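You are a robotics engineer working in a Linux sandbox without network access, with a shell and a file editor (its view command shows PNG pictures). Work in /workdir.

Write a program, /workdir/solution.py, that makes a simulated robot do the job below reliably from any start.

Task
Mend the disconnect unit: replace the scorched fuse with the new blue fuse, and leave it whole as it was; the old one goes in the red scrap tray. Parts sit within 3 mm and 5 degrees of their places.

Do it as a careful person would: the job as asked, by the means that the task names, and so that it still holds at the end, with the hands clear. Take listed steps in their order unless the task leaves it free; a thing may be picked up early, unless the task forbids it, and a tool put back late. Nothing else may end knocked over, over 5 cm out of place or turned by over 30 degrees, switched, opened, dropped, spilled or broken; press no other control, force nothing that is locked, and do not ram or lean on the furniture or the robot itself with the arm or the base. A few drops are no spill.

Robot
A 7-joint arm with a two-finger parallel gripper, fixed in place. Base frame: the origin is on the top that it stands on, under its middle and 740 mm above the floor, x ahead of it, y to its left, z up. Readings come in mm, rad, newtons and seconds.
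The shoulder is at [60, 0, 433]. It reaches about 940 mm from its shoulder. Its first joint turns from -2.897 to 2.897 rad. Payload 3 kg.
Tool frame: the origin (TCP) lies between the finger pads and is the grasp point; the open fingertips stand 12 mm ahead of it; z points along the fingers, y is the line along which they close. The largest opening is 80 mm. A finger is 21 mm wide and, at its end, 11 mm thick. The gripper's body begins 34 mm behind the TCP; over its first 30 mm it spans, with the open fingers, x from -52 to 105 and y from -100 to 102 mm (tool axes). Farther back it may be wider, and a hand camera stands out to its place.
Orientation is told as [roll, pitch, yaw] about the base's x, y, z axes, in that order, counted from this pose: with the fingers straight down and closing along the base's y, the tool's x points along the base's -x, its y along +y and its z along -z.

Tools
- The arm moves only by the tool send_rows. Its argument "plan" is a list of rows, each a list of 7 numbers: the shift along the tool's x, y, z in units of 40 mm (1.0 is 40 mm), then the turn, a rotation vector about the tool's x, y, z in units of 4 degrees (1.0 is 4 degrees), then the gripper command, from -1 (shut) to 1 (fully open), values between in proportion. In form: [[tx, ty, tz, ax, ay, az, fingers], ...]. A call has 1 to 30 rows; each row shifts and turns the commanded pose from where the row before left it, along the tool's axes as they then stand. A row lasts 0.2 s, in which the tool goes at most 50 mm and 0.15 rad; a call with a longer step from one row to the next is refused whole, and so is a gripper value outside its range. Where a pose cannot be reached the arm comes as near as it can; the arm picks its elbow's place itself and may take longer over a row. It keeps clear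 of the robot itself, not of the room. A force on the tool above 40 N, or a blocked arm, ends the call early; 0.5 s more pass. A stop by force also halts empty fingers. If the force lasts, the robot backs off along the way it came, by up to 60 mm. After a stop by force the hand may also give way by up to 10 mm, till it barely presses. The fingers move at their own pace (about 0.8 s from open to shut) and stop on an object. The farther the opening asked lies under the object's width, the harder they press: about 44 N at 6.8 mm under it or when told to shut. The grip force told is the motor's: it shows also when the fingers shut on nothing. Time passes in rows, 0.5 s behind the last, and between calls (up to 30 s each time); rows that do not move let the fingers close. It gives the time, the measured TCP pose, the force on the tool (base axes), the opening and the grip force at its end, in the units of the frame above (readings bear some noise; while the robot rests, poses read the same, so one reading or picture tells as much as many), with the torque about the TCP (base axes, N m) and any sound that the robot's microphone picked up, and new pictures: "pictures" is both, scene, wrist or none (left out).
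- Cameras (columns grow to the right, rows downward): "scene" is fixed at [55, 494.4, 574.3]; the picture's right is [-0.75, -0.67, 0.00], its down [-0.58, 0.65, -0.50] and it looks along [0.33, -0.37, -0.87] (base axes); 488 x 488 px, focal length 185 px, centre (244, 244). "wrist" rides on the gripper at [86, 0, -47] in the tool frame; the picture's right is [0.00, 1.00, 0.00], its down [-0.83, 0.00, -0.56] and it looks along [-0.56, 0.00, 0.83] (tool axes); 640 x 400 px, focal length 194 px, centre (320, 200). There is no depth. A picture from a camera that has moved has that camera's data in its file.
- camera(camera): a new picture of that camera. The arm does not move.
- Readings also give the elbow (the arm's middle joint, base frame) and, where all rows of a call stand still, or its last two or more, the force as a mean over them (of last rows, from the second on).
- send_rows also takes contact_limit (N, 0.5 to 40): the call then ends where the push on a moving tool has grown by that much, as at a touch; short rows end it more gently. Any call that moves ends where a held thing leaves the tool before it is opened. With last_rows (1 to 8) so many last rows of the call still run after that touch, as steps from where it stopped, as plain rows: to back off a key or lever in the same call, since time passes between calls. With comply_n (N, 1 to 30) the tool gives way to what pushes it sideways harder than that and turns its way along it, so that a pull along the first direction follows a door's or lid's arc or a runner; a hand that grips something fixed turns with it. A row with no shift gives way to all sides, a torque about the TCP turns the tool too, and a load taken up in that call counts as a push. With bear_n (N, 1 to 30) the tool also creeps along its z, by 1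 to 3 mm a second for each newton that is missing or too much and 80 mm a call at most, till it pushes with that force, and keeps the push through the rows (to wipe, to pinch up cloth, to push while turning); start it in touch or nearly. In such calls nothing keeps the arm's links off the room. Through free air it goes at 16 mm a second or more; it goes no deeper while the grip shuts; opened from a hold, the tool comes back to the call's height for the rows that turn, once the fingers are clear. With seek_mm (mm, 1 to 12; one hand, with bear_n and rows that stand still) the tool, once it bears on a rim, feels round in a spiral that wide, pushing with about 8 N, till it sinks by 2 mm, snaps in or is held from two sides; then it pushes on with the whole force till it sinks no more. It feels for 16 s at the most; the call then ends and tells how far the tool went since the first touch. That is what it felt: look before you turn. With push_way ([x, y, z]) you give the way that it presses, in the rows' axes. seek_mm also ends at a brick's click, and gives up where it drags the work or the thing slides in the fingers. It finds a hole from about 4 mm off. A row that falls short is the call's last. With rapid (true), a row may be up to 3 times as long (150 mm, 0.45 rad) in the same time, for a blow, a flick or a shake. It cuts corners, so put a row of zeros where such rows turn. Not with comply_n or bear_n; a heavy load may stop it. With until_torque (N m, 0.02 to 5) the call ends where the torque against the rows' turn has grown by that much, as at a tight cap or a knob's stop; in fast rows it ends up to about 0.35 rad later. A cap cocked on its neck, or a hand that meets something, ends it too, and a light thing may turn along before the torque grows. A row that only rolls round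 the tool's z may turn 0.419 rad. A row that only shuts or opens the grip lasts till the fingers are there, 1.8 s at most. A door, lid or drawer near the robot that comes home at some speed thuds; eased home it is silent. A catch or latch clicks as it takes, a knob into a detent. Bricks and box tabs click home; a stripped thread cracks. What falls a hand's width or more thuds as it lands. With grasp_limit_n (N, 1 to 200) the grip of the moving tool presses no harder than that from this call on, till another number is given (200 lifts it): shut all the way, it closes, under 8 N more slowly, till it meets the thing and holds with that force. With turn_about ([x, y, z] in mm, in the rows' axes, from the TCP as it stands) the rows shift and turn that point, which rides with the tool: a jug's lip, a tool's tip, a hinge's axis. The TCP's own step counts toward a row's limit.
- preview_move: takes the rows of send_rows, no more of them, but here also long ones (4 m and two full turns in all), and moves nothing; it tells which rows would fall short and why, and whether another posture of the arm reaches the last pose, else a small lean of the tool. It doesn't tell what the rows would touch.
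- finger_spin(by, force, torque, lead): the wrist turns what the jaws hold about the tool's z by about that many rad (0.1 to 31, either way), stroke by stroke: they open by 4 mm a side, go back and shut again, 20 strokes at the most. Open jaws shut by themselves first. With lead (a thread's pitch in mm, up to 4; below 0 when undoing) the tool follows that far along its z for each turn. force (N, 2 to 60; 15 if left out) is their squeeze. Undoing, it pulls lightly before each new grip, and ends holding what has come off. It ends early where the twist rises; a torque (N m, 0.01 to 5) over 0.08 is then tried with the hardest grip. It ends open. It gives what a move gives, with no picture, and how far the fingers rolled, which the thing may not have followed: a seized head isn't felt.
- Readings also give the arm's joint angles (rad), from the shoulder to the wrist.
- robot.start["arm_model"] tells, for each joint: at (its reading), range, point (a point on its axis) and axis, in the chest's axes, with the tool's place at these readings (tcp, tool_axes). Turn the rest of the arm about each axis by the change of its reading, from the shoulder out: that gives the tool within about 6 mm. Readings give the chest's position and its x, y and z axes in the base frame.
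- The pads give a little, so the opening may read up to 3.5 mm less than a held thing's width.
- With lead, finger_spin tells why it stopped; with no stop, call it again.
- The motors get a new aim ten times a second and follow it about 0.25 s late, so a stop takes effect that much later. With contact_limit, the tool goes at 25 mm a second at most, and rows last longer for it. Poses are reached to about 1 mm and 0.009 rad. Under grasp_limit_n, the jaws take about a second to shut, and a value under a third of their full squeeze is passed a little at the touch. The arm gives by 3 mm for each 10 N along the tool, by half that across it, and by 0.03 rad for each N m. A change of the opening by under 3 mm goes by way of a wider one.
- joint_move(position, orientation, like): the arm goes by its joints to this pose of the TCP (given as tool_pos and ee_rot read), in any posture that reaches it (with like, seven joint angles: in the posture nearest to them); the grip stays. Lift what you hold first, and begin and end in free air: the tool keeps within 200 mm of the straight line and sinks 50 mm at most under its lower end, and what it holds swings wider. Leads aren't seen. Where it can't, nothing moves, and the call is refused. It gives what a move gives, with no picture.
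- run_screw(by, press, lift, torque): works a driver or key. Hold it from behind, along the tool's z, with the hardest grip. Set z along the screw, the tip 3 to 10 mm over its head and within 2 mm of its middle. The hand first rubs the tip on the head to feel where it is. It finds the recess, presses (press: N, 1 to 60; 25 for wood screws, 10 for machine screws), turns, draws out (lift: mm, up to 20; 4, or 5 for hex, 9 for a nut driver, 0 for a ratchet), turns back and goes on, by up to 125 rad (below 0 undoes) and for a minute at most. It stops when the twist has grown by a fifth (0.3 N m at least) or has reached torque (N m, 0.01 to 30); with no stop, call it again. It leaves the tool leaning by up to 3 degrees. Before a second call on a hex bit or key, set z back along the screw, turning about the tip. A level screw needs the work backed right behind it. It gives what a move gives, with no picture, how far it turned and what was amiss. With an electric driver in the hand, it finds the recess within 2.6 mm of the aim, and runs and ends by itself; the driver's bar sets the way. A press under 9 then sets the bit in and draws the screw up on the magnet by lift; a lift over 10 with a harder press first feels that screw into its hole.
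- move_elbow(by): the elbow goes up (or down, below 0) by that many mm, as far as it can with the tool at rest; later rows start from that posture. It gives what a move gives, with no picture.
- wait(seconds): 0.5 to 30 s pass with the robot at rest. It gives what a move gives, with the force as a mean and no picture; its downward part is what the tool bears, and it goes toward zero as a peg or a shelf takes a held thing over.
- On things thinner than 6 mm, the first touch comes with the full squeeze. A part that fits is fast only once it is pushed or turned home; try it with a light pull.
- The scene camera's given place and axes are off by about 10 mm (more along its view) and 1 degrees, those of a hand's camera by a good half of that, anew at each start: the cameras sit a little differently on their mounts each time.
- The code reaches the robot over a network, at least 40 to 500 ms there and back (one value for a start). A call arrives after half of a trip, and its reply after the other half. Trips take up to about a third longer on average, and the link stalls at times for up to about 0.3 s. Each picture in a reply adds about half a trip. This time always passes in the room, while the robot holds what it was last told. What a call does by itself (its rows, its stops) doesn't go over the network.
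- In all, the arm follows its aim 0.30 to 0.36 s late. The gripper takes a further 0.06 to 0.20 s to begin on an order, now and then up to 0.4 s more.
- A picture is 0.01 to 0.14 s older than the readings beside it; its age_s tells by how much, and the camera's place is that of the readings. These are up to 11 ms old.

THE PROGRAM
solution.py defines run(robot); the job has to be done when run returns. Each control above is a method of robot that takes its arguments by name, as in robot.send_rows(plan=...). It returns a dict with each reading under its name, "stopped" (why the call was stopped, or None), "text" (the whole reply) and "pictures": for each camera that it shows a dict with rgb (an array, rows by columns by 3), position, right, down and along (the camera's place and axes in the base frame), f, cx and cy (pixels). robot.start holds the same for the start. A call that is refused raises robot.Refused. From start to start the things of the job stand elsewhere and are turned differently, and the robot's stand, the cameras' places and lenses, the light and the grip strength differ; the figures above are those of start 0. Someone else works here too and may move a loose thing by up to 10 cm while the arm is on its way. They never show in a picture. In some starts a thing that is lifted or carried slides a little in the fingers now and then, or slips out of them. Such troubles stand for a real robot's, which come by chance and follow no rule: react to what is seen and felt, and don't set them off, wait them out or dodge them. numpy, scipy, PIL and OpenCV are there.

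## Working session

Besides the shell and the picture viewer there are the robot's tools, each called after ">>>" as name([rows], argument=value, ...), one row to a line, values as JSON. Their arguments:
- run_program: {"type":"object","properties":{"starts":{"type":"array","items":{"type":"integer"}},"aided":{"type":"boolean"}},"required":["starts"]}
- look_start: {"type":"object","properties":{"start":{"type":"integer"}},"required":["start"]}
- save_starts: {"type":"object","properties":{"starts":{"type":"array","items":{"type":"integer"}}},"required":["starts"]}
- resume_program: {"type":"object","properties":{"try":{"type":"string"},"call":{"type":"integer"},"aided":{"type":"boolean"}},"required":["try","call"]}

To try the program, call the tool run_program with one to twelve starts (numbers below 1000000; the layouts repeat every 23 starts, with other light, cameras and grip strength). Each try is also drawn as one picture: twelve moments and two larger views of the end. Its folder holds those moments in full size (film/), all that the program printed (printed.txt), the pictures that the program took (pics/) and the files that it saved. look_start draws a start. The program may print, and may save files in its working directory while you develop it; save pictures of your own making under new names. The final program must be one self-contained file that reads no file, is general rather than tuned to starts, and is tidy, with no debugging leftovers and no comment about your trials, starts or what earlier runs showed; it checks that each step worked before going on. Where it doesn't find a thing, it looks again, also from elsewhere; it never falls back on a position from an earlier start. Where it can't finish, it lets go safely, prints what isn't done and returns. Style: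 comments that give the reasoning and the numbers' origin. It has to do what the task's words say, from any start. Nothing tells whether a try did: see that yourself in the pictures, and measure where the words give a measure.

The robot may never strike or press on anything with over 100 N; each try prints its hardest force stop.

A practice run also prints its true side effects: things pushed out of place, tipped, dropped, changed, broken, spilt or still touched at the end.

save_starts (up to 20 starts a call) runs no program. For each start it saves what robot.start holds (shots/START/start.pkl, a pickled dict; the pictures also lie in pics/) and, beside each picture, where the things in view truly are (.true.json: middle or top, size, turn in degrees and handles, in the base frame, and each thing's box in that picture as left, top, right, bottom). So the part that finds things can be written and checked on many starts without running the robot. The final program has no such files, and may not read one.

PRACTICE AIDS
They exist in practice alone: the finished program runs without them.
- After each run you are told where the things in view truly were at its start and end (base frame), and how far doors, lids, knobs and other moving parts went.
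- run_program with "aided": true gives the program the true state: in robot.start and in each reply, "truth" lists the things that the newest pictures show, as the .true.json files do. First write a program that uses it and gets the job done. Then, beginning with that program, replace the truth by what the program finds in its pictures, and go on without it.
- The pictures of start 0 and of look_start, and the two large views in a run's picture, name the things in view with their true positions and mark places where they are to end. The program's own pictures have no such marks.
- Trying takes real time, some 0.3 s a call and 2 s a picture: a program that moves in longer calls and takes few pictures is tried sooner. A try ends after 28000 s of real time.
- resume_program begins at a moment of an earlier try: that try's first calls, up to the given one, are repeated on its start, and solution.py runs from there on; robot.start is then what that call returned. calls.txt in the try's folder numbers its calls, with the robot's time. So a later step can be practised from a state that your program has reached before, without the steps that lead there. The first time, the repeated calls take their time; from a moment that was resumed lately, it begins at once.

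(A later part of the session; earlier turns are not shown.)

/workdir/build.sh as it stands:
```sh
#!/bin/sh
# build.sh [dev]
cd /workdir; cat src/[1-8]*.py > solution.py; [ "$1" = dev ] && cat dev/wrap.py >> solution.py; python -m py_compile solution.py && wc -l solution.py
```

```bash
cd /workdir && cat src/50_bench.py src/60_job.py dev/wrap.py
```

```text
# --------------------------------------------------------------------- bench

class Bench:
    """What stands where: the known parts as boxes, and a chart in the unit's
    frame of how far each spot is from anything else that isn't bare table."""

    CELL = 4.0
    CORNER = np.array([-600.0, -220.0])
    GRID = np.stack(np.meshgrid(np.arange(-600, 600, CELL), np.arange(-220, 520, CELL), 0, indexing="ij"), -1)[:, :, 0]

    def __init__(self, unit):
        self.unit = unit
        self.places = {part: unit @ part.seat for part in (OLD_FUSE, LID, PLUG)}
        self.seated = set(self.places)

    def solids(self, skip=None):
        return [(np.eye(4), STAND), (self.unit, HOUSING)] + [
            (place, part.body) for part, place in self.places.items() if part is not skip]

    def update(self, views, parts):
        """Find these parts anew and chart the rest."""
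        def on_table(point):
            u, v, _ = apply(inverse(self.unit), point)
            return -220 < v < 420 and polar(point)[0] < 900 and (abs(u) > 112 or abs(v) > 66)

        for part in parts:
            self.places.pop(part, None)
            place, support = part.shape.find(views, 0, on_table)
            if support > (0.3 if part is TRAY else 0.5):
                self.places[part] = place
        self.chart(views)

    def chart(self, views):
        cells = apply(self.unit, self.GRID)
        u, v = self.GRID[..., 0], self.GRID[..., 1]
        near = (np.abs(u) < 400) & (np.abs(v - 40) < 180)
        bare, strange = np.zeros((2,) + u.shape, bool)
        for view in views:
            seen = view.sees(cells)
            for place, blocks in self.solids():
                eye, local = apply(inverse(place), view.camera()[:3, 3]), apply(inverse(place), cells)
                for block in blocks:
                    seen &= ~crosses(block + [[-5], [5]], eye, local)
            # The table is smooth, and even in shadow its share of blue is within
            # 0.01 of that round the unit; paper and floor have 0.015 more.
            colours = sample(cv2.GaussianBlur(view.rgb, (0, 0), 1.2), view.pixels(cells)) + 2
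            red, green, blue = np.moveaxis(colours / colours.sum(-1, keepdims=True), -1, 0)
            alike = np.all([np.abs(tinge - np.median(tinge[seen & near])) < limit
                            for tinge, limit in ((blue - green, 0.01), (red - green, 0.02))], axis=0)
            smooth = ndimage.gaussian_gradient_magnitude(np.log(colours.sum(-1)), 0.7) < 0.08
            table = ndimage.binary_opening(alike & smooth & seen, np.ones((3, 3)))
            bare |= ndimage.binary_propagation(table & near, mask=table)
            strange |= seen & ~alike
        # The blurred rims of known things are nothing strange.
        strange = ndimage.binary_opening(strange & ~bare & (self.known_gap(cells) > 12), np.ones((2, 2)))
        # Anything over 60 mm wide behind the unit is taken for the leaflet, as is all behind that.
        tall = ndimage.binary_opening(ndimage.binary_closing(strange, np.ones((5, 5))) & (v > 100), np.ones((15, 15)))
        tall = np.logical_or.accumulate(ndimage.binary_dilation(tall, iterations=5, mask=strange), axis=1)
        bare = ndimage.binary_closing(bare, np.ones((3, 3))) & ~tall
        self.bare_within, self.strange_within, self.leaflet_within = (
            ndimage.distance_transform_edt(mask) * self.CELL for mask in (bare, ~strange, ~tall))

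    def charted(self, chart, spots):
        return ndimage.map_coordinates(chart, np.moveaxis(spots - self.CORNER, -1, 0) / self.CELL, order=1, mode="nearest")

    def leaflet_gap(self, points):
        """The leaflet is 265 mm high and leans back by 27 degrees; 20 are counted on."""
        local = apply(inverse(self.unit), points)
        z = local[..., 2]
        return np.maximum(self.charted(self.leaflet_within, local[..., :2] - z[..., None] * (0, 0.36)), z - 275)

    def known_gap(self, points, skip=None):
        gaps = []
        for place, blocks in self.solids(skip):
            local = apply(inverse(place), points)
            gaps += [distance_to(block, local) for block in blocks]
        return np.min(gaps, axis=0)

    def gap(self, points, skip=None):
        """How far the points are from everything but the table top.  Small
        unknown things count as high as a fuse or the tray."""
        local = apply(inverse(self.unit), points)
        strange = np.maximum(self.charted(self.strange_within, local[..., :2]), local[..., 2] - 35)
        return np.min([strange, self.leaflet_gap(points), self.known_gap(points, skip)], axis=0)

    def room(self, aim, opening, load=np.zeros((0, 3)), skip=None):
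        """The least gap round fingers, hand, load and forearm at a pose."""
        if aim is None or not aim.reachable():
            return -np.inf
        points = np.concatenate([HAND, load] + [filling(block, 6) for block in finger_blocks(opening)])
        # Wrist and forearm as balls of 65 mm, high enough to meet only the leaflet.
        bearing, shoulder = aim.posture()[:2]
        flange = aim.back(207).position
        wrist = flange - around(88, bearing, 0) + around(0, 0, 0)
        elbow = around(327 * np.sin(shoulder + 0.255), bearing, SHOULDER[2] + 327 * np.cos(shoulder + 0.255))
        balls = np.array([aim.back(140).position, flange] + [wrist + k * (elbow - wrist) for k in (0, 0.2, 0.4)])
        return min(self.gap(apply(aim.matrix, points), skip).min(), self.leaflet_gap(balls).min() - 65)

    def parking(self, part, keep_free=()):
        """Poses on bare table for a part, the best first: near its seat,
        little turned, with room round it and in easy reach."""
        cells = apply(self.unit, self.GRID)
        gap = np.minimum(self.gap(cells + UP * 5), self.bare_within + 4)
        for place, block in keep_free:
            gap = np.minimum(gap, distance_to(block, apply(inverse(place), cells + UP * 5)))
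        radius = polar(np.moveaxis(cells, -1, 0))[0]
        way = np.linalg.norm(self.GRID - part.seat[:3, 3], axis=-1)
        # Its footprint, with the open fingers beside it.
        footprint = np.maximum(part.body[0][1, :2], 32)
        offsets = np.stack(np.meshgrid(*[np.arange(-33, 34) * self.CELL] * 2, indexing="ij"), -1)
        options = []
        for yaw in np.radians(np.arange(-90, 91, 15)):
            kernel = (np.abs(offsets @ turn(UP * yaw)[:2, :2]) <= footprint + 2).all(-1)
            margin = cv2.erode(gap.astype(np.float32), kernel.astype(np.uint8), borderValue=0)
            cost = way + 60 * abs(yaw) - 10 * np.minimum(margin, 28) + 2 * np.maximum(np.abs(radius - 500) - 160, 0)
            good = (margin > 6) & (radius > 270) & (radius < 770)
            options += [(cost[i, j], *self.GRID[i, j, :2], yaw) for i, j in np.argwhere(good[::2, ::2]) * 2]
        return (self.unit @ flat(u, v, 0, yaw) for _, u, v, yaw in sorted(options))

# ----------------------------------------------------------------------- job

HIGH = 400.0        # tool height above everything on the table
CARRY = 65.0        # height of a carried part's underside, 15 mm over the housing
LOOK = 90.0         # from this far above its grip a whole part is in the picture
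# Tool positions and turns in the unit's frame from which the table is seen.
SURVEY = ((0, -40, 320, 1.57), (200, 60, 320, 1.57), (40, 60, 320, 0))
CLOSE = ((0, 30, 140, 1.57), (0, 0, 170, 0))
IN_HAND = (8, 0.3, 8, 0.003, 0.2, 0.005)    # between flat pads a part can only slide and pitch


def levelled(place, z):
    return flat(*place[:2, 3], z, heading(place))


def within(distance, place):
    return lambda point: np.linalg.norm(point[:2] - place[:2, 3]) < distance


def apart(a, b):
    """How far two poses differ, in mm at 50 mm from their origin."""
    return np.linalg.norm(a[:3, 3] - b[:3, 3]) + 50 * angle_between(a, b)


class Job:
    def __init__(self, robot):
        self.arm = Arm(robot)
        self.bench = None
        self.held = None        # the part in the fingers,
        self.in_hand = None     # and its pose in the tool frame
        self.release_at = OPEN

    # ---- moving

    def move(self, *goals, **options):
        """A move that notices when the held part is gone."""
        arrived = self.arm.move(*goals, **options)
        if self.held and abs(self.arm.width - self.held.width) > 4:
            part, self.held = self.held, None
            raise Lost(f"the {part.name} slipped out of the fingers")
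        return arrived

    def room(self, aim):
        if self.held:
            return self.bench.room(aim, self.held.width, apply(self.in_hand, self.held.points))
        return self.bench.room(aim, self.arm.opening)

    def travel(self, goal, **options):
        """Up, across and down, at the least height that clears everything."""
        for z in np.arange(max(self.arm.aim.position[2], goal.position[2]), HIGH + 60, 12):
            start, end = self.arm.aim.at_height(z).leaned(), goal.at_height(z).leaned()
            if start and end and all(self.room(aim) > 10 for aim in self.arm.way(start, end, 30)):
                stops = [b for a, b in ((self.arm.aim, start), (start, end), (end, goal)) if apart(a.matrix, b.matrix) > 0.1]
                if self.move(*stops, pace=25 if self.held else 40, **options):
                    return
                raise Trouble("the arm was stopped on its way")
        raise Trouble("there is no free way for the arm")

    def above(self, unit, u, v, z, yaw):
        return Aim.within_stops(unit @ flat(u, v, z, yaw) @ pose(axes=FINGERS_DOWN)).leaned()

    # ---- looking

    def find_unit(self):
        """Look out over the table, first the way that the arm points."""
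        arm = self.arm
        ahead = polar(arm.position)[1]
        arm.fingers(OPEN)
        for swing in (0, -0.8, 0.8, -1.6, 1.6, -2.4):
            bearing = np.clip(ahead + swing, -1.8, 1.8)     # further round stands the camera's pole
            arm.move(arm.aim.at_height(HIGH), Aim(around(350, bearing, HIGH), bearing), settle=2, look=True)
            if self.calibrate():
                return
            arm.mount = np.zeros(6)
        raise Trouble("the disconnect unit is nowhere to be seen")

    def calibrate(self):
        """Fit the lid's pose and the camera's mount together, to views from
        far and near and with the hand turned.  Each view is first fitted by
        itself, since the earlier ones cannot yet foretell it."""
        arm, views, lid = self.arm, [], None
        z = LID.seat[2, 3]
        for stand in (None,) + SURVEY + CLOSE:
            if stand and not arm.move(self.above(levelled(lid, 0), *stand), settle=2, look=True):
                return False
            view = arm.view()
            where = within(120, lid) if stand else lambda point: 200 < polar(point)[0] < 850
            found, support = LID.shape.find([view], z, where, (10, 10, 10, 0.02, 0.02, 0.1))
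            if support < 0.6:
                return False
            views.append(view)
            lid = LID.shape.fit(views, lid if stand else levelled(found, z), LEVEL, (2, 2, 1.5),
                                (6, 6, 8, 0.012, 0.012, 0.012), found)
        if LID.shape.support(views, lid) < 0.7:
            return False
        self.bench = Bench(levelled(lid, 0))
        self.bench.update(views[1:1 + len(SURVEY)], (TRAY, NEW_FUSE) + SPARES)
        return True

    def survey(self, shift=0):
        """Look at the whole table again."""
        views = []
        for u, v, z, yaw in reversed(SURVEY):
            self.travel(self.above(self.bench.unit, u + shift, v, z, yaw), settle=2, look=True)
            views.append(self.arm.view())
        loose = {TRAY, NEW_FUSE, LID, PLUG, *SPARES} - self.bench.seated - {self.held}
        self.bench.update(views, loose)

    def search(self, part):
        """Make sure that a part's place is known, if need be from other stands."""
        for shift in (0, -100, 100):
            if part not in self.bench.places:
                self.survey(shift)
        if part not in self.bench.places:
            raise Trouble(f"the {part.name} is nowhere to be seen")

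    def sight(self, part):
        """Find a part in the present view, near where it should be."""
        believed = self.bench.places.pop(part)
        place, support = part.shape.find([self.arm.view()], believed[2, 3], within(160, believed))
        if support < (0.3 if part is TRAY else 0.55):
            return False
        if part is not LID and abs(wrap(heading(place) - heading(believed))) > np.pi / 2:
            place = place @ flat(yaw=np.pi)     # all but the lid look the same from either end
        self.bench.places[part] = place
        return True

    def check_hold(self):
        """Measure how the part now sits in the fingers."""
        part, view = self.held, self.arm.view()
        if part is OLD_FUSE:
            return
        best = None, 0
        for slide, drop, pitch in [(0, 0, 0)] + list(itertools.product((0, -7, 7), (0, -7), (0, -0.2, 0.2)))[1:]:
            guess = view.tool @ self.in_hand @ pose((slide, 0, drop), turn((0, pitch, 0)))
            place = part.shape.fit([view], guess, IN_HAND, (10, 5, 3, 2))
            best = max(best, (place, part.shape.support([view], place, 1.5)), key=lambda found: found[1])
            if best[1] > 0.75:
                break
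        if best[1] > 0.4:
            self.in_hand = inverse(view.tool) @ best[0]

    # ---- taking

    def grasp_for(self, part):
        """The tool pose and opening for a part: central, wide open and upright
        where there is room for that."""
        place, options = self.bench.places[part], []
        if part in self.bench.seated:
            return Aim.within_stops(place @ pose(UP * part.grip, FINGERS_DOWN)), part.width + 16
        for half_turns, along, spare in itertools.product((0,) if part is LID else (0, 1),
                                                          (0, -4, 4, -8, 8, -12, 12), (18, 11, 6)):
            aim = Aim.within_stops(place @ flat(along, 0, 0, np.pi * half_turns) @ pose(UP * part.grip, FINGERS_DOWN)).leaned()
            if aim and aim.back(LOOK).leaned():
                room = self.bench.room(aim, part.width + spare, skip=part)
                swing = abs(aim.yaw - heading(self.bench.unit))
                cost = abs(along) - spare / 2 - 3 * min(room, 5) + swing + 20 * half_turns * (part is PLUG)
                options.append((room < 1, cost, len(options), aim, part.width + spare))
        if not options or min(options)[0]:
            raise Trouble(f"there is no room for the fingers at the {part.name}")
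        return min(options)[-2:]

    def approach(self, part):
        """Hover over the part with open fingers.  Someone may have moved it, so
        it is sighted again until it stays where the grasp was planned."""
        for _ in range(8):
            self.search(part)
            aim, opening = self.grasp_for(part)
            self.arm.opening = opening
            self.travel(aim.back(LOOK).leaned(), settle=2, look=True)
            planned = self.bench.places[part]
            if part is not OLD_FUSE and not (self.sight(part) and apart(planned, self.bench.places[part]) < 10):
                continue
            planned = self.bench.places[part]
            aim, self.arm.opening = self.grasp_for(part)
            clear = part.height - part.grip + 12 + 8       # the fingertips 8 mm over the part
            if not self.move(aim.back(clear), pace=20, settle=2, look=True):
                continue
            view = self.arm.view()
            place = planned if part is OLD_FUSE else part.shape.fit([view], planned)
            if part is OLD_FUSE or part.shape.support([view], place, 1.5) > 0.45 and apart(place, planned) < 4:
                return aim
        raise Trouble(f"the {part.name} can't be located")

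    def take(self, part):
        """Grip a part and draw it straight up, slowly while clips may hold it."""
        arm, bench = self.arm, self.bench
        aim = self.approach(part)
        self.release_at = arm.opening
        if not self.move(arm.trimmed(aim), pace=3, contact_limit=8, settle=1):
            self.move(aim.back(LOOK).leaned(), pace=10)
            raise Lost(f"the fingers met something at the {part.name}")
        arm.fingers(0)
        if abs(arm.width - part.width) > 3.5:
            arm.fingers(self.release_at)
            self.move(aim.back(LOOK).leaned(), pace=10)
            raise Lost(f"the fingers missed the {part.name}")
        # The pads turn the part square to themselves and centre it.
        held = inverse(arm.tool) @ bench.places.pop(part)
        if held[0, 0] > 0:
            held = held @ flat(yaw=np.pi)
        pitch = np.arctan2(held[2, 0], -held[0, 0])
        self.held, self.in_hand = part, pose(held[:3, 3] * (1, 0, 1), turn((0, pitch, 0)) @ FINGERS_DOWN)
        bench.seated.discard(part)
        start = arm.aim
        if not self.move(start.shifted(UP * (part.entry + 6)), pace=2):
            raise Trouble(f"the {part.name} does not come off")
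        lifted = max(CARRY - (arm.tool @ self.in_hand)[2, 3], 10)
        self.move(arm.aim.shifted(UP * lifted).leaned(), pace=12, settle=2, look=True)
        self.check_hold()

    # ---- putting down

    def aim_for(self, place, above=0.0):
        """The tool pose that brings the held part to a place, or over it."""
        return Aim.within_stops(flat(z=above) @ place @ inverse(self.in_hand))

    def release(self):
        arm, part = self.arm, self.held
        arm.relax()
        self.bench.places[part] = arm.tool @ self.in_hand
        self.held = None
        arm.fingers(self.release_at)
        self.move(arm.aim.back(35), pace=8)
        self.move(arm.aim.back(LOOK - 35).leaned(), pace=25, settle=2, look=True)

    def set_down(self, place):
        """Lower the part onto something level and let go.  False, with the part
        lifted again, if it touches anything before."""
        part = self.held
        self.travel(self.aim_for(place, CARRY).leaned(), settle=2, look=True)
        self.check_hold()
        aim = self.aim_for(place).leaned()
        if self.move(aim.shifted(UP * 8), pace=5, contact_limit=6):
            self.move(aim.shifted(-UP * 4), pace=1.5, contact_limit=3)
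        if self.arm.position[2] > aim.position[2] + (14 if part is OLD_FUSE else 4):
            self.move(self.aim_for(place, CARRY).leaned(), pace=10)
            return False
        self.release()
        self.bench.places[part] = levelled(self.bench.places[part], place[2, 3])
        return True

    def spot_for(self, part, keep_free):
        """The best parking place at which the hand has room, now and when it comes back."""
        bench = self.bench
        if NEW_FUSE in bench.places and NEW_FUSE not in bench.seated:
            keep_free = keep_free + [(bench.places[NEW_FUSE], box(45, 45, 50))]
        for place in itertools.islice(bench.parking(part, keep_free), 0, 3000, 3):
            aim = Aim.within_stops(place @ pose(UP * part.grip, FINGERS_DOWN))
            if aim.back(LOOK).reachable() and bench.room(aim, part.width + 18) > 6:
                return place
        raise Trouble(f"there is no room on the table for the {part.name}")

    def park(self):
        part, keep_free = self.held, []
        if LID in self.bench.seated:
            keep_free.append((self.spot_for(LID, []), box(120, 70, 50)))
        for _ in range(3):
            place = self.spot_for(part, keep_free)
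            if self.set_down(place):
                return
            keep_free.append((place, part.body[0]))
        raise Trouble(f"the {part.name} can't be put down")

    def place_in_tray(self):
        """The middle of the tray is best, but the robot's stand or the leaflet may be in the hand's way."""
        options = []
        for half_turns, along, yaw in itertools.product((0, 1), (0, -10, 10, -20, 20), (0, -0.25, 0.25)):
            place = self.bench.places[TRAY] @ flat(along, 0, 4, np.pi * half_turns + yaw)
            aim = self.aim_for(place).leaned()
            if aim and aim.back(LOOK).leaned():
                room = self.bench.room(aim, self.release_at)
                swing = abs(aim.yaw - self.arm.aim.yaw)
                cost = abs(along) / 10 + 4 * abs(yaw) + swing + 10 * np.linalg.norm(aim.tilt) - min(room, 10)
                options.append((room < 2, cost, len(options), place))
        if not options or min(options)[0]:
            raise Trouble("there is no room for the hand at the scrap tray")
        return min(options)[-1]

    def scrap(self):
        """Lay the held fuse in the tray, and see that it lies there."""
        bench = self.bench
        self.release_at = OLD_FUSE.width + 8
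        for _ in range(5):
            self.search(TRAY)
            planned, place = bench.places[TRAY], self.place_in_tray()
            self.travel(self.aim_for(place, 170).leaned(), settle=2, look=True)
            if self.sight(TRAY) and apart(planned, bench.places[TRAY]) < 10 and self.set_down(place):
                return
        raise Trouble("the scorched fuse can't be laid in the tray")

    def press(self, aim):
        """Push the held part down till it snaps in.  Clips take up to 15 N; only
        a part that is all but home gets up to 24 N."""
        arm = self.arm
        arm.sounds, unloaded = "", arm.force[2]
        self.move(arm.trimmed(aim).shifted(-UP * 2), pace=1.5, contact_limit=7)
        for _ in range(25):
            self.move(settle=3)
            short, push = arm.position[2] - aim.position[2], arm.force[2] - unloaded
            if "snap" in arm.sounds or push > (24 if short < 3.5 else 15):
                break
            self.move(arm.aim.shifted(-UP * 1.2))
        return "snap" in arm.sounds

    def seat(self):
        """Put the held part into its seat; if it stands on the rim, try beside."""
        part, arm = self.held, self.arm
        home = self.bench.unit @ part.seat
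        self.travel(self.aim_for(home, CARRY + 5 - home[2, 3]), settle=2, look=True)
        self.check_hold()
        for u, v in ((0, 0), (0, 0), (1.5, 0), (-1.5, 0), (0, 1.5), (0, -1.5), (3, 0), (-3, 0)):
            target = home @ flat(u, v)
            self.move(self.aim_for(target, part.entry + 5), pace=5, settle=2, look=True, contact_limit=10)
            self.check_hold()
            self.move(arm.trimmed(self.aim_for(target, part.entry + 4)), settle=4)
            if self.press(self.aim_for(target)):
                self.release()
                self.bench.places[part] = home
                self.bench.seated.add(part)
                return
            self.move(self.aim_for(target, part.entry + 8), pace=3)
        raise Trouble(f"the {part.name} does not snap in")

    # ---- the steps

    def shift(self, part, put):
        """Take a part and put it somewhere; after a mishap, begin again."""
        for _ in range(5):
            try:
                self.take(part)
                return put()
            except Lost as mishap:
                print(f"{mishap}; trying again")
                self.arm.fingers(OPEN)
        raise Trouble(f"the {part.name} can't be held")

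    def withdraw(self):
        if self.held:
            self.park()
        self.arm.move(self.arm.aim.at_height(max(self.arm.aim.position[2], 250)).leaned())


def run(robot):
    job = Job(robot)
    steps = [("find the unit", job.find_unit),
             ("find the blue fuse", lambda: job.search(NEW_FUSE)),
             ("pull the service plug", lambda: job.shift(PLUG, job.park)),
             ("take the lid off", lambda: job.shift(LID, job.park)),
             ("scrap the scorched fuse", lambda: job.shift(OLD_FUSE, job.scrap)),
             ("fit the blue fuse", lambda: job.shift(NEW_FUSE, job.seat)),
             ("put the lid back", lambda: job.shift(LID, job.seat)),
             ("put the service plug back", lambda: job.shift(PLUG, job.seat))]
    try:
        while steps:
            steps[0][1]()
            steps.pop(0)
    except Trouble as trouble:
        print(f"Stopped: {trouble}.  Not done: {'; '.join(name for name, _ in steps)}.")
    job.withdraw()

# ===== development wrapper =====
import pickle as _pk, traceback as _tb, time as _tm
_LOG=open('log.txt','w'); _TRUTH={}; _ST=dict(n=0,calls=0,ind=0,job=None,t=0)
np.set_printoptions(precision=2,suppress=True,linewidth=220)
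def _log(*a): print('%6.1f c%-3d'%(_ST['t'],_ST['calls']),' '*_ST['ind'],*a,file=_LOG,flush=True)
_NAMES={'lid':'grey lid','service plug':'orange service plug','scrap tray':'red scrap tray'}
def _d(a,b):
    d=inverse(a)@b; return np.r_[d[:3,3],Rotation.from_matrix(d[:3,:3]).as_rotvec(degrees=True)].round(1)
def _err(part,place):
    t=_TRUTH.get(_NAMES.get(part.name,part.name))
    if t is None or place is None: return ''
    mid=apply(place,(0,0,part.height/2)); e=(np.array(t['centre'])-mid)@place[:3,:3]
    return f"truth-est {e.round(1)} yaw {((t['yaw']-np.degrees(heading(place))+90)%180-90):.1f}"
_read=Arm.read
def _r(self,reply):
    _read(self,reply); _ST['t']=reply['time']
    if reply is not self.robot.start: _ST['calls']+=1
    if reply.get('pictures') and 'truth' in reply: _TRUTH.clear(); _TRUTH.update({t['name']:t for t in reply['truth']})
    ex=[l for l in reply['text'].splitlines() if l.startswith('heard') or 'out of reach' in l]
    if reply['stopped'] or ex: _log('!',reply['stopped'] and reply['stopped'][:110],ex,'F',self.force,'w',self.width,'z',self.position[2])
Arm.read=_r
_view=Arm.view
def _v(self):
    v=_view(self); j=_ST['job']; _ST['n']+=1
    pic=dict(self.reply['pictures']['wrist']); 
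    _pk.dump(dict(pic=pic,tool=self.tool,width=self.width,truth=list(_TRUTH.values()),mount=self.mount,held=j.held and j.held.name,in_hand=j.in_hand,unit=j.bench and j.bench.unit,
      places=j.bench and {p.name:m for p,m in j.bench.places.items()}),open('v%03d.pkl'%_ST['n'],'wb'))
    _log('view',_ST['n'],'q5 %.2f'%self.reply['joint angles'][4],'miss',_d(self.aim.matrix,self.tool)); return v
Arm.view=_v
def _trace(cls,name,after=None):
    f=getattr(cls,name)
    def g(self,*a,**k):
        _log(name,*[x.name for x in a if isinstance(x,Part)]); _ST['ind']+=2
        try:
            pre=getattr(self,'in_hand',None); r=f(self,*a,**k)
            if after: _log('->',*after(self,r,pre,*a))
            return r
        except (Lost,Trouble) as e: _log('EXC',repr(e)); raise
        finally: _ST['ind']-=2
    setattr(cls,name,g)
def _pl(j): return [f"\n            {p.name} {_d(j.bench.unit,m)[[0,1,2,5]]} {_err(p,m)}" for p,m in j.bench.places.items() if p not in j.bench.seated] if j.bench else []
_trace(Job,'calibrate',lambda j,r,pre:[r,j.arm.mount[:3],np.degrees(j.arm.mount[3:]),j.bench and _err(LID,j.bench.places[LID])]+_pl(j))
_trace(Job,'survey',lambda j,r,pre,*a:_pl(j))
_trace(Job,'sight',lambda j,r,pre,p:[r,r and _d(j.bench.unit,j.bench.places[p]),_err(p,j.bench.places.get(p))])
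_trace(Job,'check_hold',lambda j,r,pre:['change',_d(pre,j.in_hand),'hold',_d(pose(UP*j.held.grip,FINGERS_DOWN),j.in_hand),_err(j.held,j.arm.tool@j.in_hand),'w',j.arm.width])
_trace(Job,'press',lambda j,r,pre,aim,*a:[r,'short',(j.arm.position-aim.position).round(1),'F',j.arm.force])
_trace(Job,'set_down',lambda j,r,pre,place:[r,_d(j.bench.unit,place)[[0,1,5]]])
for _n in 'take','park','scrap','seat','release','withdraw': _trace(Job,_n)
_sup=Shape.support
_init=Job.__init__
def _i(self,robot): _ST['job']=self; _init(self,robot)
Job.__init__=_i
_run=run
def run(robot):
    t=_tm.time(); c=_tm.process_time()
    try: _run(robot)
    except Exception: _log(_tb.format_exc()); raise
    _log('end; real %.0f cpu %.0f'%(_tm.time()-t,_tm.process_time()-c))
```

```bash
cd /workdir && ./build.sh dev
```

```text
1059 solution.py
```

>>> run_program(starts=[0], aided=true)

```text
start 0: the program ran to its end; ended at 271 s after 121 calls; force stops 0; side effects: none; picture: runs/013_start0/film.png
truly, at the start (base frame, mm): blue fuse middle [97.0, 572.0, 15.0], turned -117.0 degrees; grey lid middle [130.0, 380.0, 61.0], turned 90.0 degrees; orange service plug middle [155.0, 450.0, 63.0], turned 90.0 degrees; red scrap tray top [-4.0, 353.0, 4.0], turned 95.0 degrees
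truly, at the end (base frame, mm): grey lid middle [130.0, 380.0, 61.0], turned 90.0 degrees; orange service plug middle [155.0, 450.0, 63.0], turned 91.0 degrees; scorched fuse middle [-4.0, 352.0, 19.0], turned 95.0 degrees; red scrap tray top [-4.0, 353.0, 4.0], turned 95.0 degrees; yellow fuse middle [180.0, 620.0, 15.0], turned 90.0 degrees; red scrap tray middle [-4.0, 353.0, 18.0], turned 95.0 degrees; green fuse middle [20.0, 620.0, 15.0], turned 90.0 degrees
```

```bash
cd /workdir && cat runs/013_start0/log.txt; cat runs/013_start0/printed.txt
```

```text
   5.7 c2    calibrate
   5.7 c2      view 1 q5 -0.04 miss [ 0.6 -0.8  0.8 -0.2  0.2  0. ]
  12.2 c3      view 2 q5 -0.09 miss [-0.4  1.  -0.2  0.  -0.1  0.1]
  15.6 c4      view 3 q5 0.04 miss [ 0.7  0.4  0.3  0.  -0.1  0. ]
  20.5 c5      view 4 q5 -0.04 miss [ 0.1  0.   0.7 -0.   0.  -0.1]
  25.5 c6      view 5 q5 0.12 miss [ 0.   0.2  0.4 -0.2 -0.   0.3]
  30.7 c7      view 6 q5 0.33 miss [0.4 0.2 1.6 0.1 0.2 0. ]
  30.7 c7      -> True [ 1.23  1.17 -5.41] [-0.11  0.17 -0.36] truth-est [0. 0. 0.] yaw 0.0 
            scrap tray [ -27.4  133.3    0.  -175. ] truth-est [-0.4 -0.7  0.5] yaw 0.0 
            blue fuse [191.5  33.4   0.  153.6] truth-est [-0.5 -0.   0. ] yaw -0.5 
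            green fuse [ 239.2  109.4    0.  -179.6] truth-est [-0.8 -0.8  0. ] yaw -0.4 
            yellow fuse [239.4 -50.    0.    0.1] truth-est [0.6 0.2 0. ] yaw -0.1
  30.7 c7    take service plug
  41.2 c8      sight service plug
  41.2 c8        view 7 q5 0.39 miss [ 1.3 -1.5  1.1 -0.   0.2  0.1]
  41.2 c8        -> True [ 69.6 -24.9  40.    0.    0.    0. ] truth-est [0.4 0.  0. ] yaw -0.0
  43.8 c9      view 8 q5 0.53 miss [-0.   0.4  0.6 -0.   0.2  0.1]
  51.6 c12     ! None ['heard: pop'] F [-0.5  0.3 -0.3] w 13.4 z 96.6
  52.9 c13     check_hold
  52.9 c13       view 9 q5 0.54 miss [ 0.7  0.3  1.6 -0.  -0.2  0.1]
  52.9 c13       -> change [ 2.6 -0.1 -1.9  0.2 -1.5 -0.2] hold [ 2.9 -0.1 -1.6  0.2 -1.1 -0.2] truth-est [-1.5  0.3  1.7] yaw 0.2 w 13.4
  52.9 c13   park
  52.9 c13     set_down
  56.2 c14       check_hold
  56.2 c14         view 10 q5 0.45 miss [ 1.2  0.1  0.1 -0.  -0.1  0. ]
  56.2 c14         -> change [-0.3  0.1  0.1  0.1 -0.4  0.1] hold [ 2.7  0.  -1.5  0.4 -1.5 -0.1] truth-est [-1.3 -0.   2. ] yaw -0.0 w 13.4
  61.3 c16       ! stopped in row 7: the force on the tool changed by as much as was asked; the commanded pose now lies on the ro [] F [0.9 0.1 0.4] w 13.4 z 37.4
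  61.3 c16       release
  68.1 c20       -> True [ 160. -108.   -0.]
  68.1 c20   take lid
  70.9 c21     sight lid
  70.9 c21       view 11 q5 0.39 miss [ 0.2  1.3 -0.1  0.   0.2 -0. ]
  70.9 c21       -> True [ 0.   0.1 44.   0.   0.   0. ] truth-est [-0. -0.  0.] yaw 0.0
  74.0 c22     view 12 q5 0.62 miss [ 0.5  0.6 -1.4  0.   0.2 -0. ]
  81.1 c25     ! None ['heard: pop'] F [-0.2 -0.5 -1.5] w 13.6 z 82.5
  82.3 c26     check_hold
  82.3 c26       view 13 q5 0.69 miss [ 0.7  0.1 -1.9 -0.3 -0.1 -0.1]
  82.3 c26       -> change [ 0.1 -0.1  0.2 -0.2  0.  -0. ] hold [-0.2 -0.1  0.1 -0.2  0.2 -0. ] truth-est [0.2 0.5 0.4] yaw -0.0 w 13.6
  82.3 c26   park
  82.3 c26     set_down
  87.3 c27       check_hold
  87.3 c27         view 14 q5 0.44 miss [-0.1 -0.7 -1.2 -0.1 -0.1 -0. ]
  87.3 c27         -> change [ 0.   0.  -0.1 -0.2 -0.   0. ] hold [-0.2 -0.1  0.  -0.4  0.1  0. ] truth-est [-0.2 -0.2 -0.1] yaw -0.0 w 13.6
  93.3 c29       ! stopped in row 9: the force on the tool changed by as much as was asked; the commanded pose now lies on the ro [] F [ 0.   0.3 -0.6] w 13.6 z 25.9
  93.3 c29       release
 100.3 c33       -> True [240. 220.  -0.]
 100.3 c33   take scorched fuse
 106.2 c35     view 15 q5 0.77 miss [ 1.8  0.2  1.5 -0.4 -0.   0.2]
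 113.6 c38     ! None ['heard: pop'] F [ 0.  -0.6 -0.8] w 25.3 z 55.9
 115.7 c39     check_hold
 115.7 c39       view 16 q5 0.82 miss [ 0.9  0.8  0.8 -0.4  0.1  0.1]
 115.7 c39       -> change [-0.  0.  0.  0. -0.  0.] hold [-1.2  0.   0.   0.  -0.   0. ] truth-est [ 0.3 -0.5  0.2] yaw -0.1 w 25.3
 115.7 c39   scrap
 120.0 c40     sight scrap tray
 120.0 c40       view 17 q5 0.05 miss [-0.  -0.4  0.3 -0.5 -0.1  0.3]
 120.0 c40       -> True [ -27.3  135.1    0.    -0.    -0.  -175.7] truth-est [-0.1  1.1  0.5] yaw 0.7
 120.0 c40     set_down
 122.8 c41       check_hold
 122.8 c41         view 18 q5 0.74 miss [ 0.4 -0.1 -0.5 -0.5 -0.1  0.4]
 122.8 c41         -> change [-0.  0.  0.  0. -0.  0.] hold [-1.2  0.   0.   0.  -0.   0. ] truth-est [-0.2 -0.3 -0.5] yaw 0.4 w 25.3
 128.0 c43       ! stopped in row 8: the force on the tool changed by as much as was asked; the commanded pose now lies on the ro [] F [0.2 0.1 0.7] w 25.3 z 26.2
 128.0 c43       release
 135.1 c47       -> True [-27.4 133.3   5. ]
 135.1 c47   take blue fuse
 138.2 c48     sight blue fuse
 138.2 c48       view 19 q5 0.59 miss [ 0.2  0.1 -0.2  0.   0.1 -0.1]
 138.2 c48       -> True [191.2  33.6   0.    0.    0.  153.6] truth-est [-0.9  0.   0. ] yaw -0.5
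 141.1 c49     view 20 q5 0.64 miss [-0.2  0.3  0.2  0.   0.1 -0.1]
 151.0 c53     check_hold
 151.0 c53       view 21 q5 0.62 miss [-0.1  0.7  0.4  0.   0.2 -0.1]
 151.0 c53       -> change [ 1.2  0.2 -0.5 -0.1 -0.8  0.2] hold [ 0.7  0.2 -0.  -0.1 -0.9  0.2] truth-est [-0.8 -0.1  0.3] yaw 0.2 w 25.4
 151.0 c53   seat
 154.9 c54     check_hold
 154.9 c54       view 22 q5 0.73 miss [-1.1  0.7 -0.9  0.2 -0.   0.3]
 154.9 c54       -> change [-0.3  0.2  0.4  0.3 -0.4  0.3] hold [ 0.4  0.3  0.4  0.2 -1.4  0.5] truth-est [ 0.2  0.2 -0.3] yaw 0.0 w 25.4
 157.7 c55     check_hold
 157.7 c55       view 23 q5 0.73 miss [ 0.1  1.  -0.5  0.2  0.1 -0.1]
 157.7 c55       -> change [-0.1  0.3 -0.1  0.1  0.1  0.3] hold [ 0.4  0.6  0.3  0.3 -1.2  0.8] truth-est [ 0.1 -0.2  0.6] yaw -0.4 w 25.4
 159.4 c56     press
 161.4 c57       ! stopped in row 7: the force on the tool changed by as much as was asked; the commanded pose now lies on the ro [] F [-2.3 -0.3 -0.7] w 25.4 z 48.3
 182.6 c77       ! None ['heard: snap'] F [-1.5 -3.5  6.8] w 25.4 z 37.5
 183.8 c78       -> True short [-0.5  0.  -0.4] F [-4.86 -2.3   6.65]
 183.8 c78     release
 191.1 c82   take lid
 194.8 c83     sight lid
 194.8 c83       view 24 q5 0.41 miss [-0.8 -0.9  4.7  0.2  0.4 -0.1]
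 194.8 c83       -> True [239.9 220.4   0.    0.    0.    0. ] truth-est [-0.1 -0.2  0. ] yaw -0.0
 198.1 c84     view 25 q5 0.45 miss [-0.4 -1.5  3.2  0.2  0.4 -0.1]
 207.4 c88     check_hold
 207.4 c88       view 26 q5 0.45 miss [-0.2 -1.6  3.5  0.1  0.5  0.3]
 207.4 c88       -> change [-0.1 -0.1 -0.3 -0.3  0.1  0.1] hold [ 0.1 -0.1  0.1 -0.3  0.1  0.1] truth-est [ 0.1 -0.1  0.3] yaw 0.3 w 13.6
 207.4 c88   seat
 212.0 c89     check_hold
 212.0 c89       view 27 q5 0.67 miss [-0.1 -0.6  1.4  0.1  0.2  0.3]
 212.0 c89       -> change [ 0.   0.   0.1  0.1 -0.  -0. ] hold [ 0.1 -0.   0.1 -0.1  0.   0.1] truth-est [-0.1 -0.3  0.4] yaw 0.3 w 13.6
 214.0 c90     check_hold
 214.0 c90       view 28 q5 0.69 miss [-0.6 -1.   1.3  0.   0.2  0.3]
 214.0 c90       -> change [-0. -0. -0.  0. -0. -0.] hold [ 0.1 -0.   0.1 -0.1  0.   0.1] truth-est [0.4 0.1 0.3] yaw 0.3 w 13.6
 215.7 c91     press
 218.2 c92       ! stopped in row 9: the force on the tool changed by as much as was asked; the commanded pose now lies on the ro [] F [-0.5 -0.2  0.9] w 13.6 z 71.3
 225.8 c99       ! None ['heard: snap'] F [-0.17  0.1   7.44] w 13.6 z 70.1
 225.8 c99       -> True short [-0.1  0.   0.2] F [-0.17  0.1   7.44]
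 225.8 c99     release
 232.6 c103  take service plug
 235.6 c104    sight service plug
 235.6 c104      view 29 q5 0.46 miss [ 1.7 -0.9  0.5 -0.1  0.1 -0.1]
 235.6 c104      -> True [ 158.  -108.4    0.     0.     0.    -0.3] truth-est [ 0.1 -0.4  0. ] yaw 0.3
 238.4 c105    view 30 q5 0.53 miss [ 1.1  0.2  0.6 -0.1  0.1  0.1]
 248.6 c109    check_hold
 248.6 c109      view 31 q5 0.49 miss [ 1.2 -0.4  0.3  0.2 -0.1  0.1]
 248.6 c109      -> change [ 2.1  0.2 -1.7 -0.2 -2.2  0.4] hold [ 1.6  0.2 -2.9 -0.2 -2.   0.4] truth-est [-1.6 -0.   1.9] yaw 0.0 w 13.1
 248.6 c109  seat
 251.3 c110    check_hold
 251.3 c110      view 32 q5 0.53 miss [1.1 0.2 0.4 0.1 0.  0.1]
 251.3 c110      -> change [ 0.  -0.  -0.   0.   0.4 -0. ] hold [ 1.6  0.1 -2.9 -0.1 -1.6  0.3] truth-est [-2.  -0.1  1.4] yaw 0.2 w 13.1
 253.1 c111    check_hold
 253.1 c111      view 33 q5 0.56 miss [ 1.4  0.1  0.6 -0.2  0.   0.1]
 253.1 c111      -> change [-0.2 -0.2  0.3  0.3  0.2 -0.8] hold [ 1.4 -0.1 -2.7  0.2 -1.4 -0.4] truth-est [-1.4  0.2  1.3] yaw 0.9 w 13.1
 254.8 c112    press
 260.4 c115      ! None ['heard: snap'] F [-0.6 -3.7  7.5] w 13.1 z 78.3
 261.6 c116      -> True short [-0.   1.1 -1.4] F [-0.39 -3.42  6.75]
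 261.6 c116    release
 268.9 c120  withdraw
 270.6 c121  end; real 204 cpu 20
```

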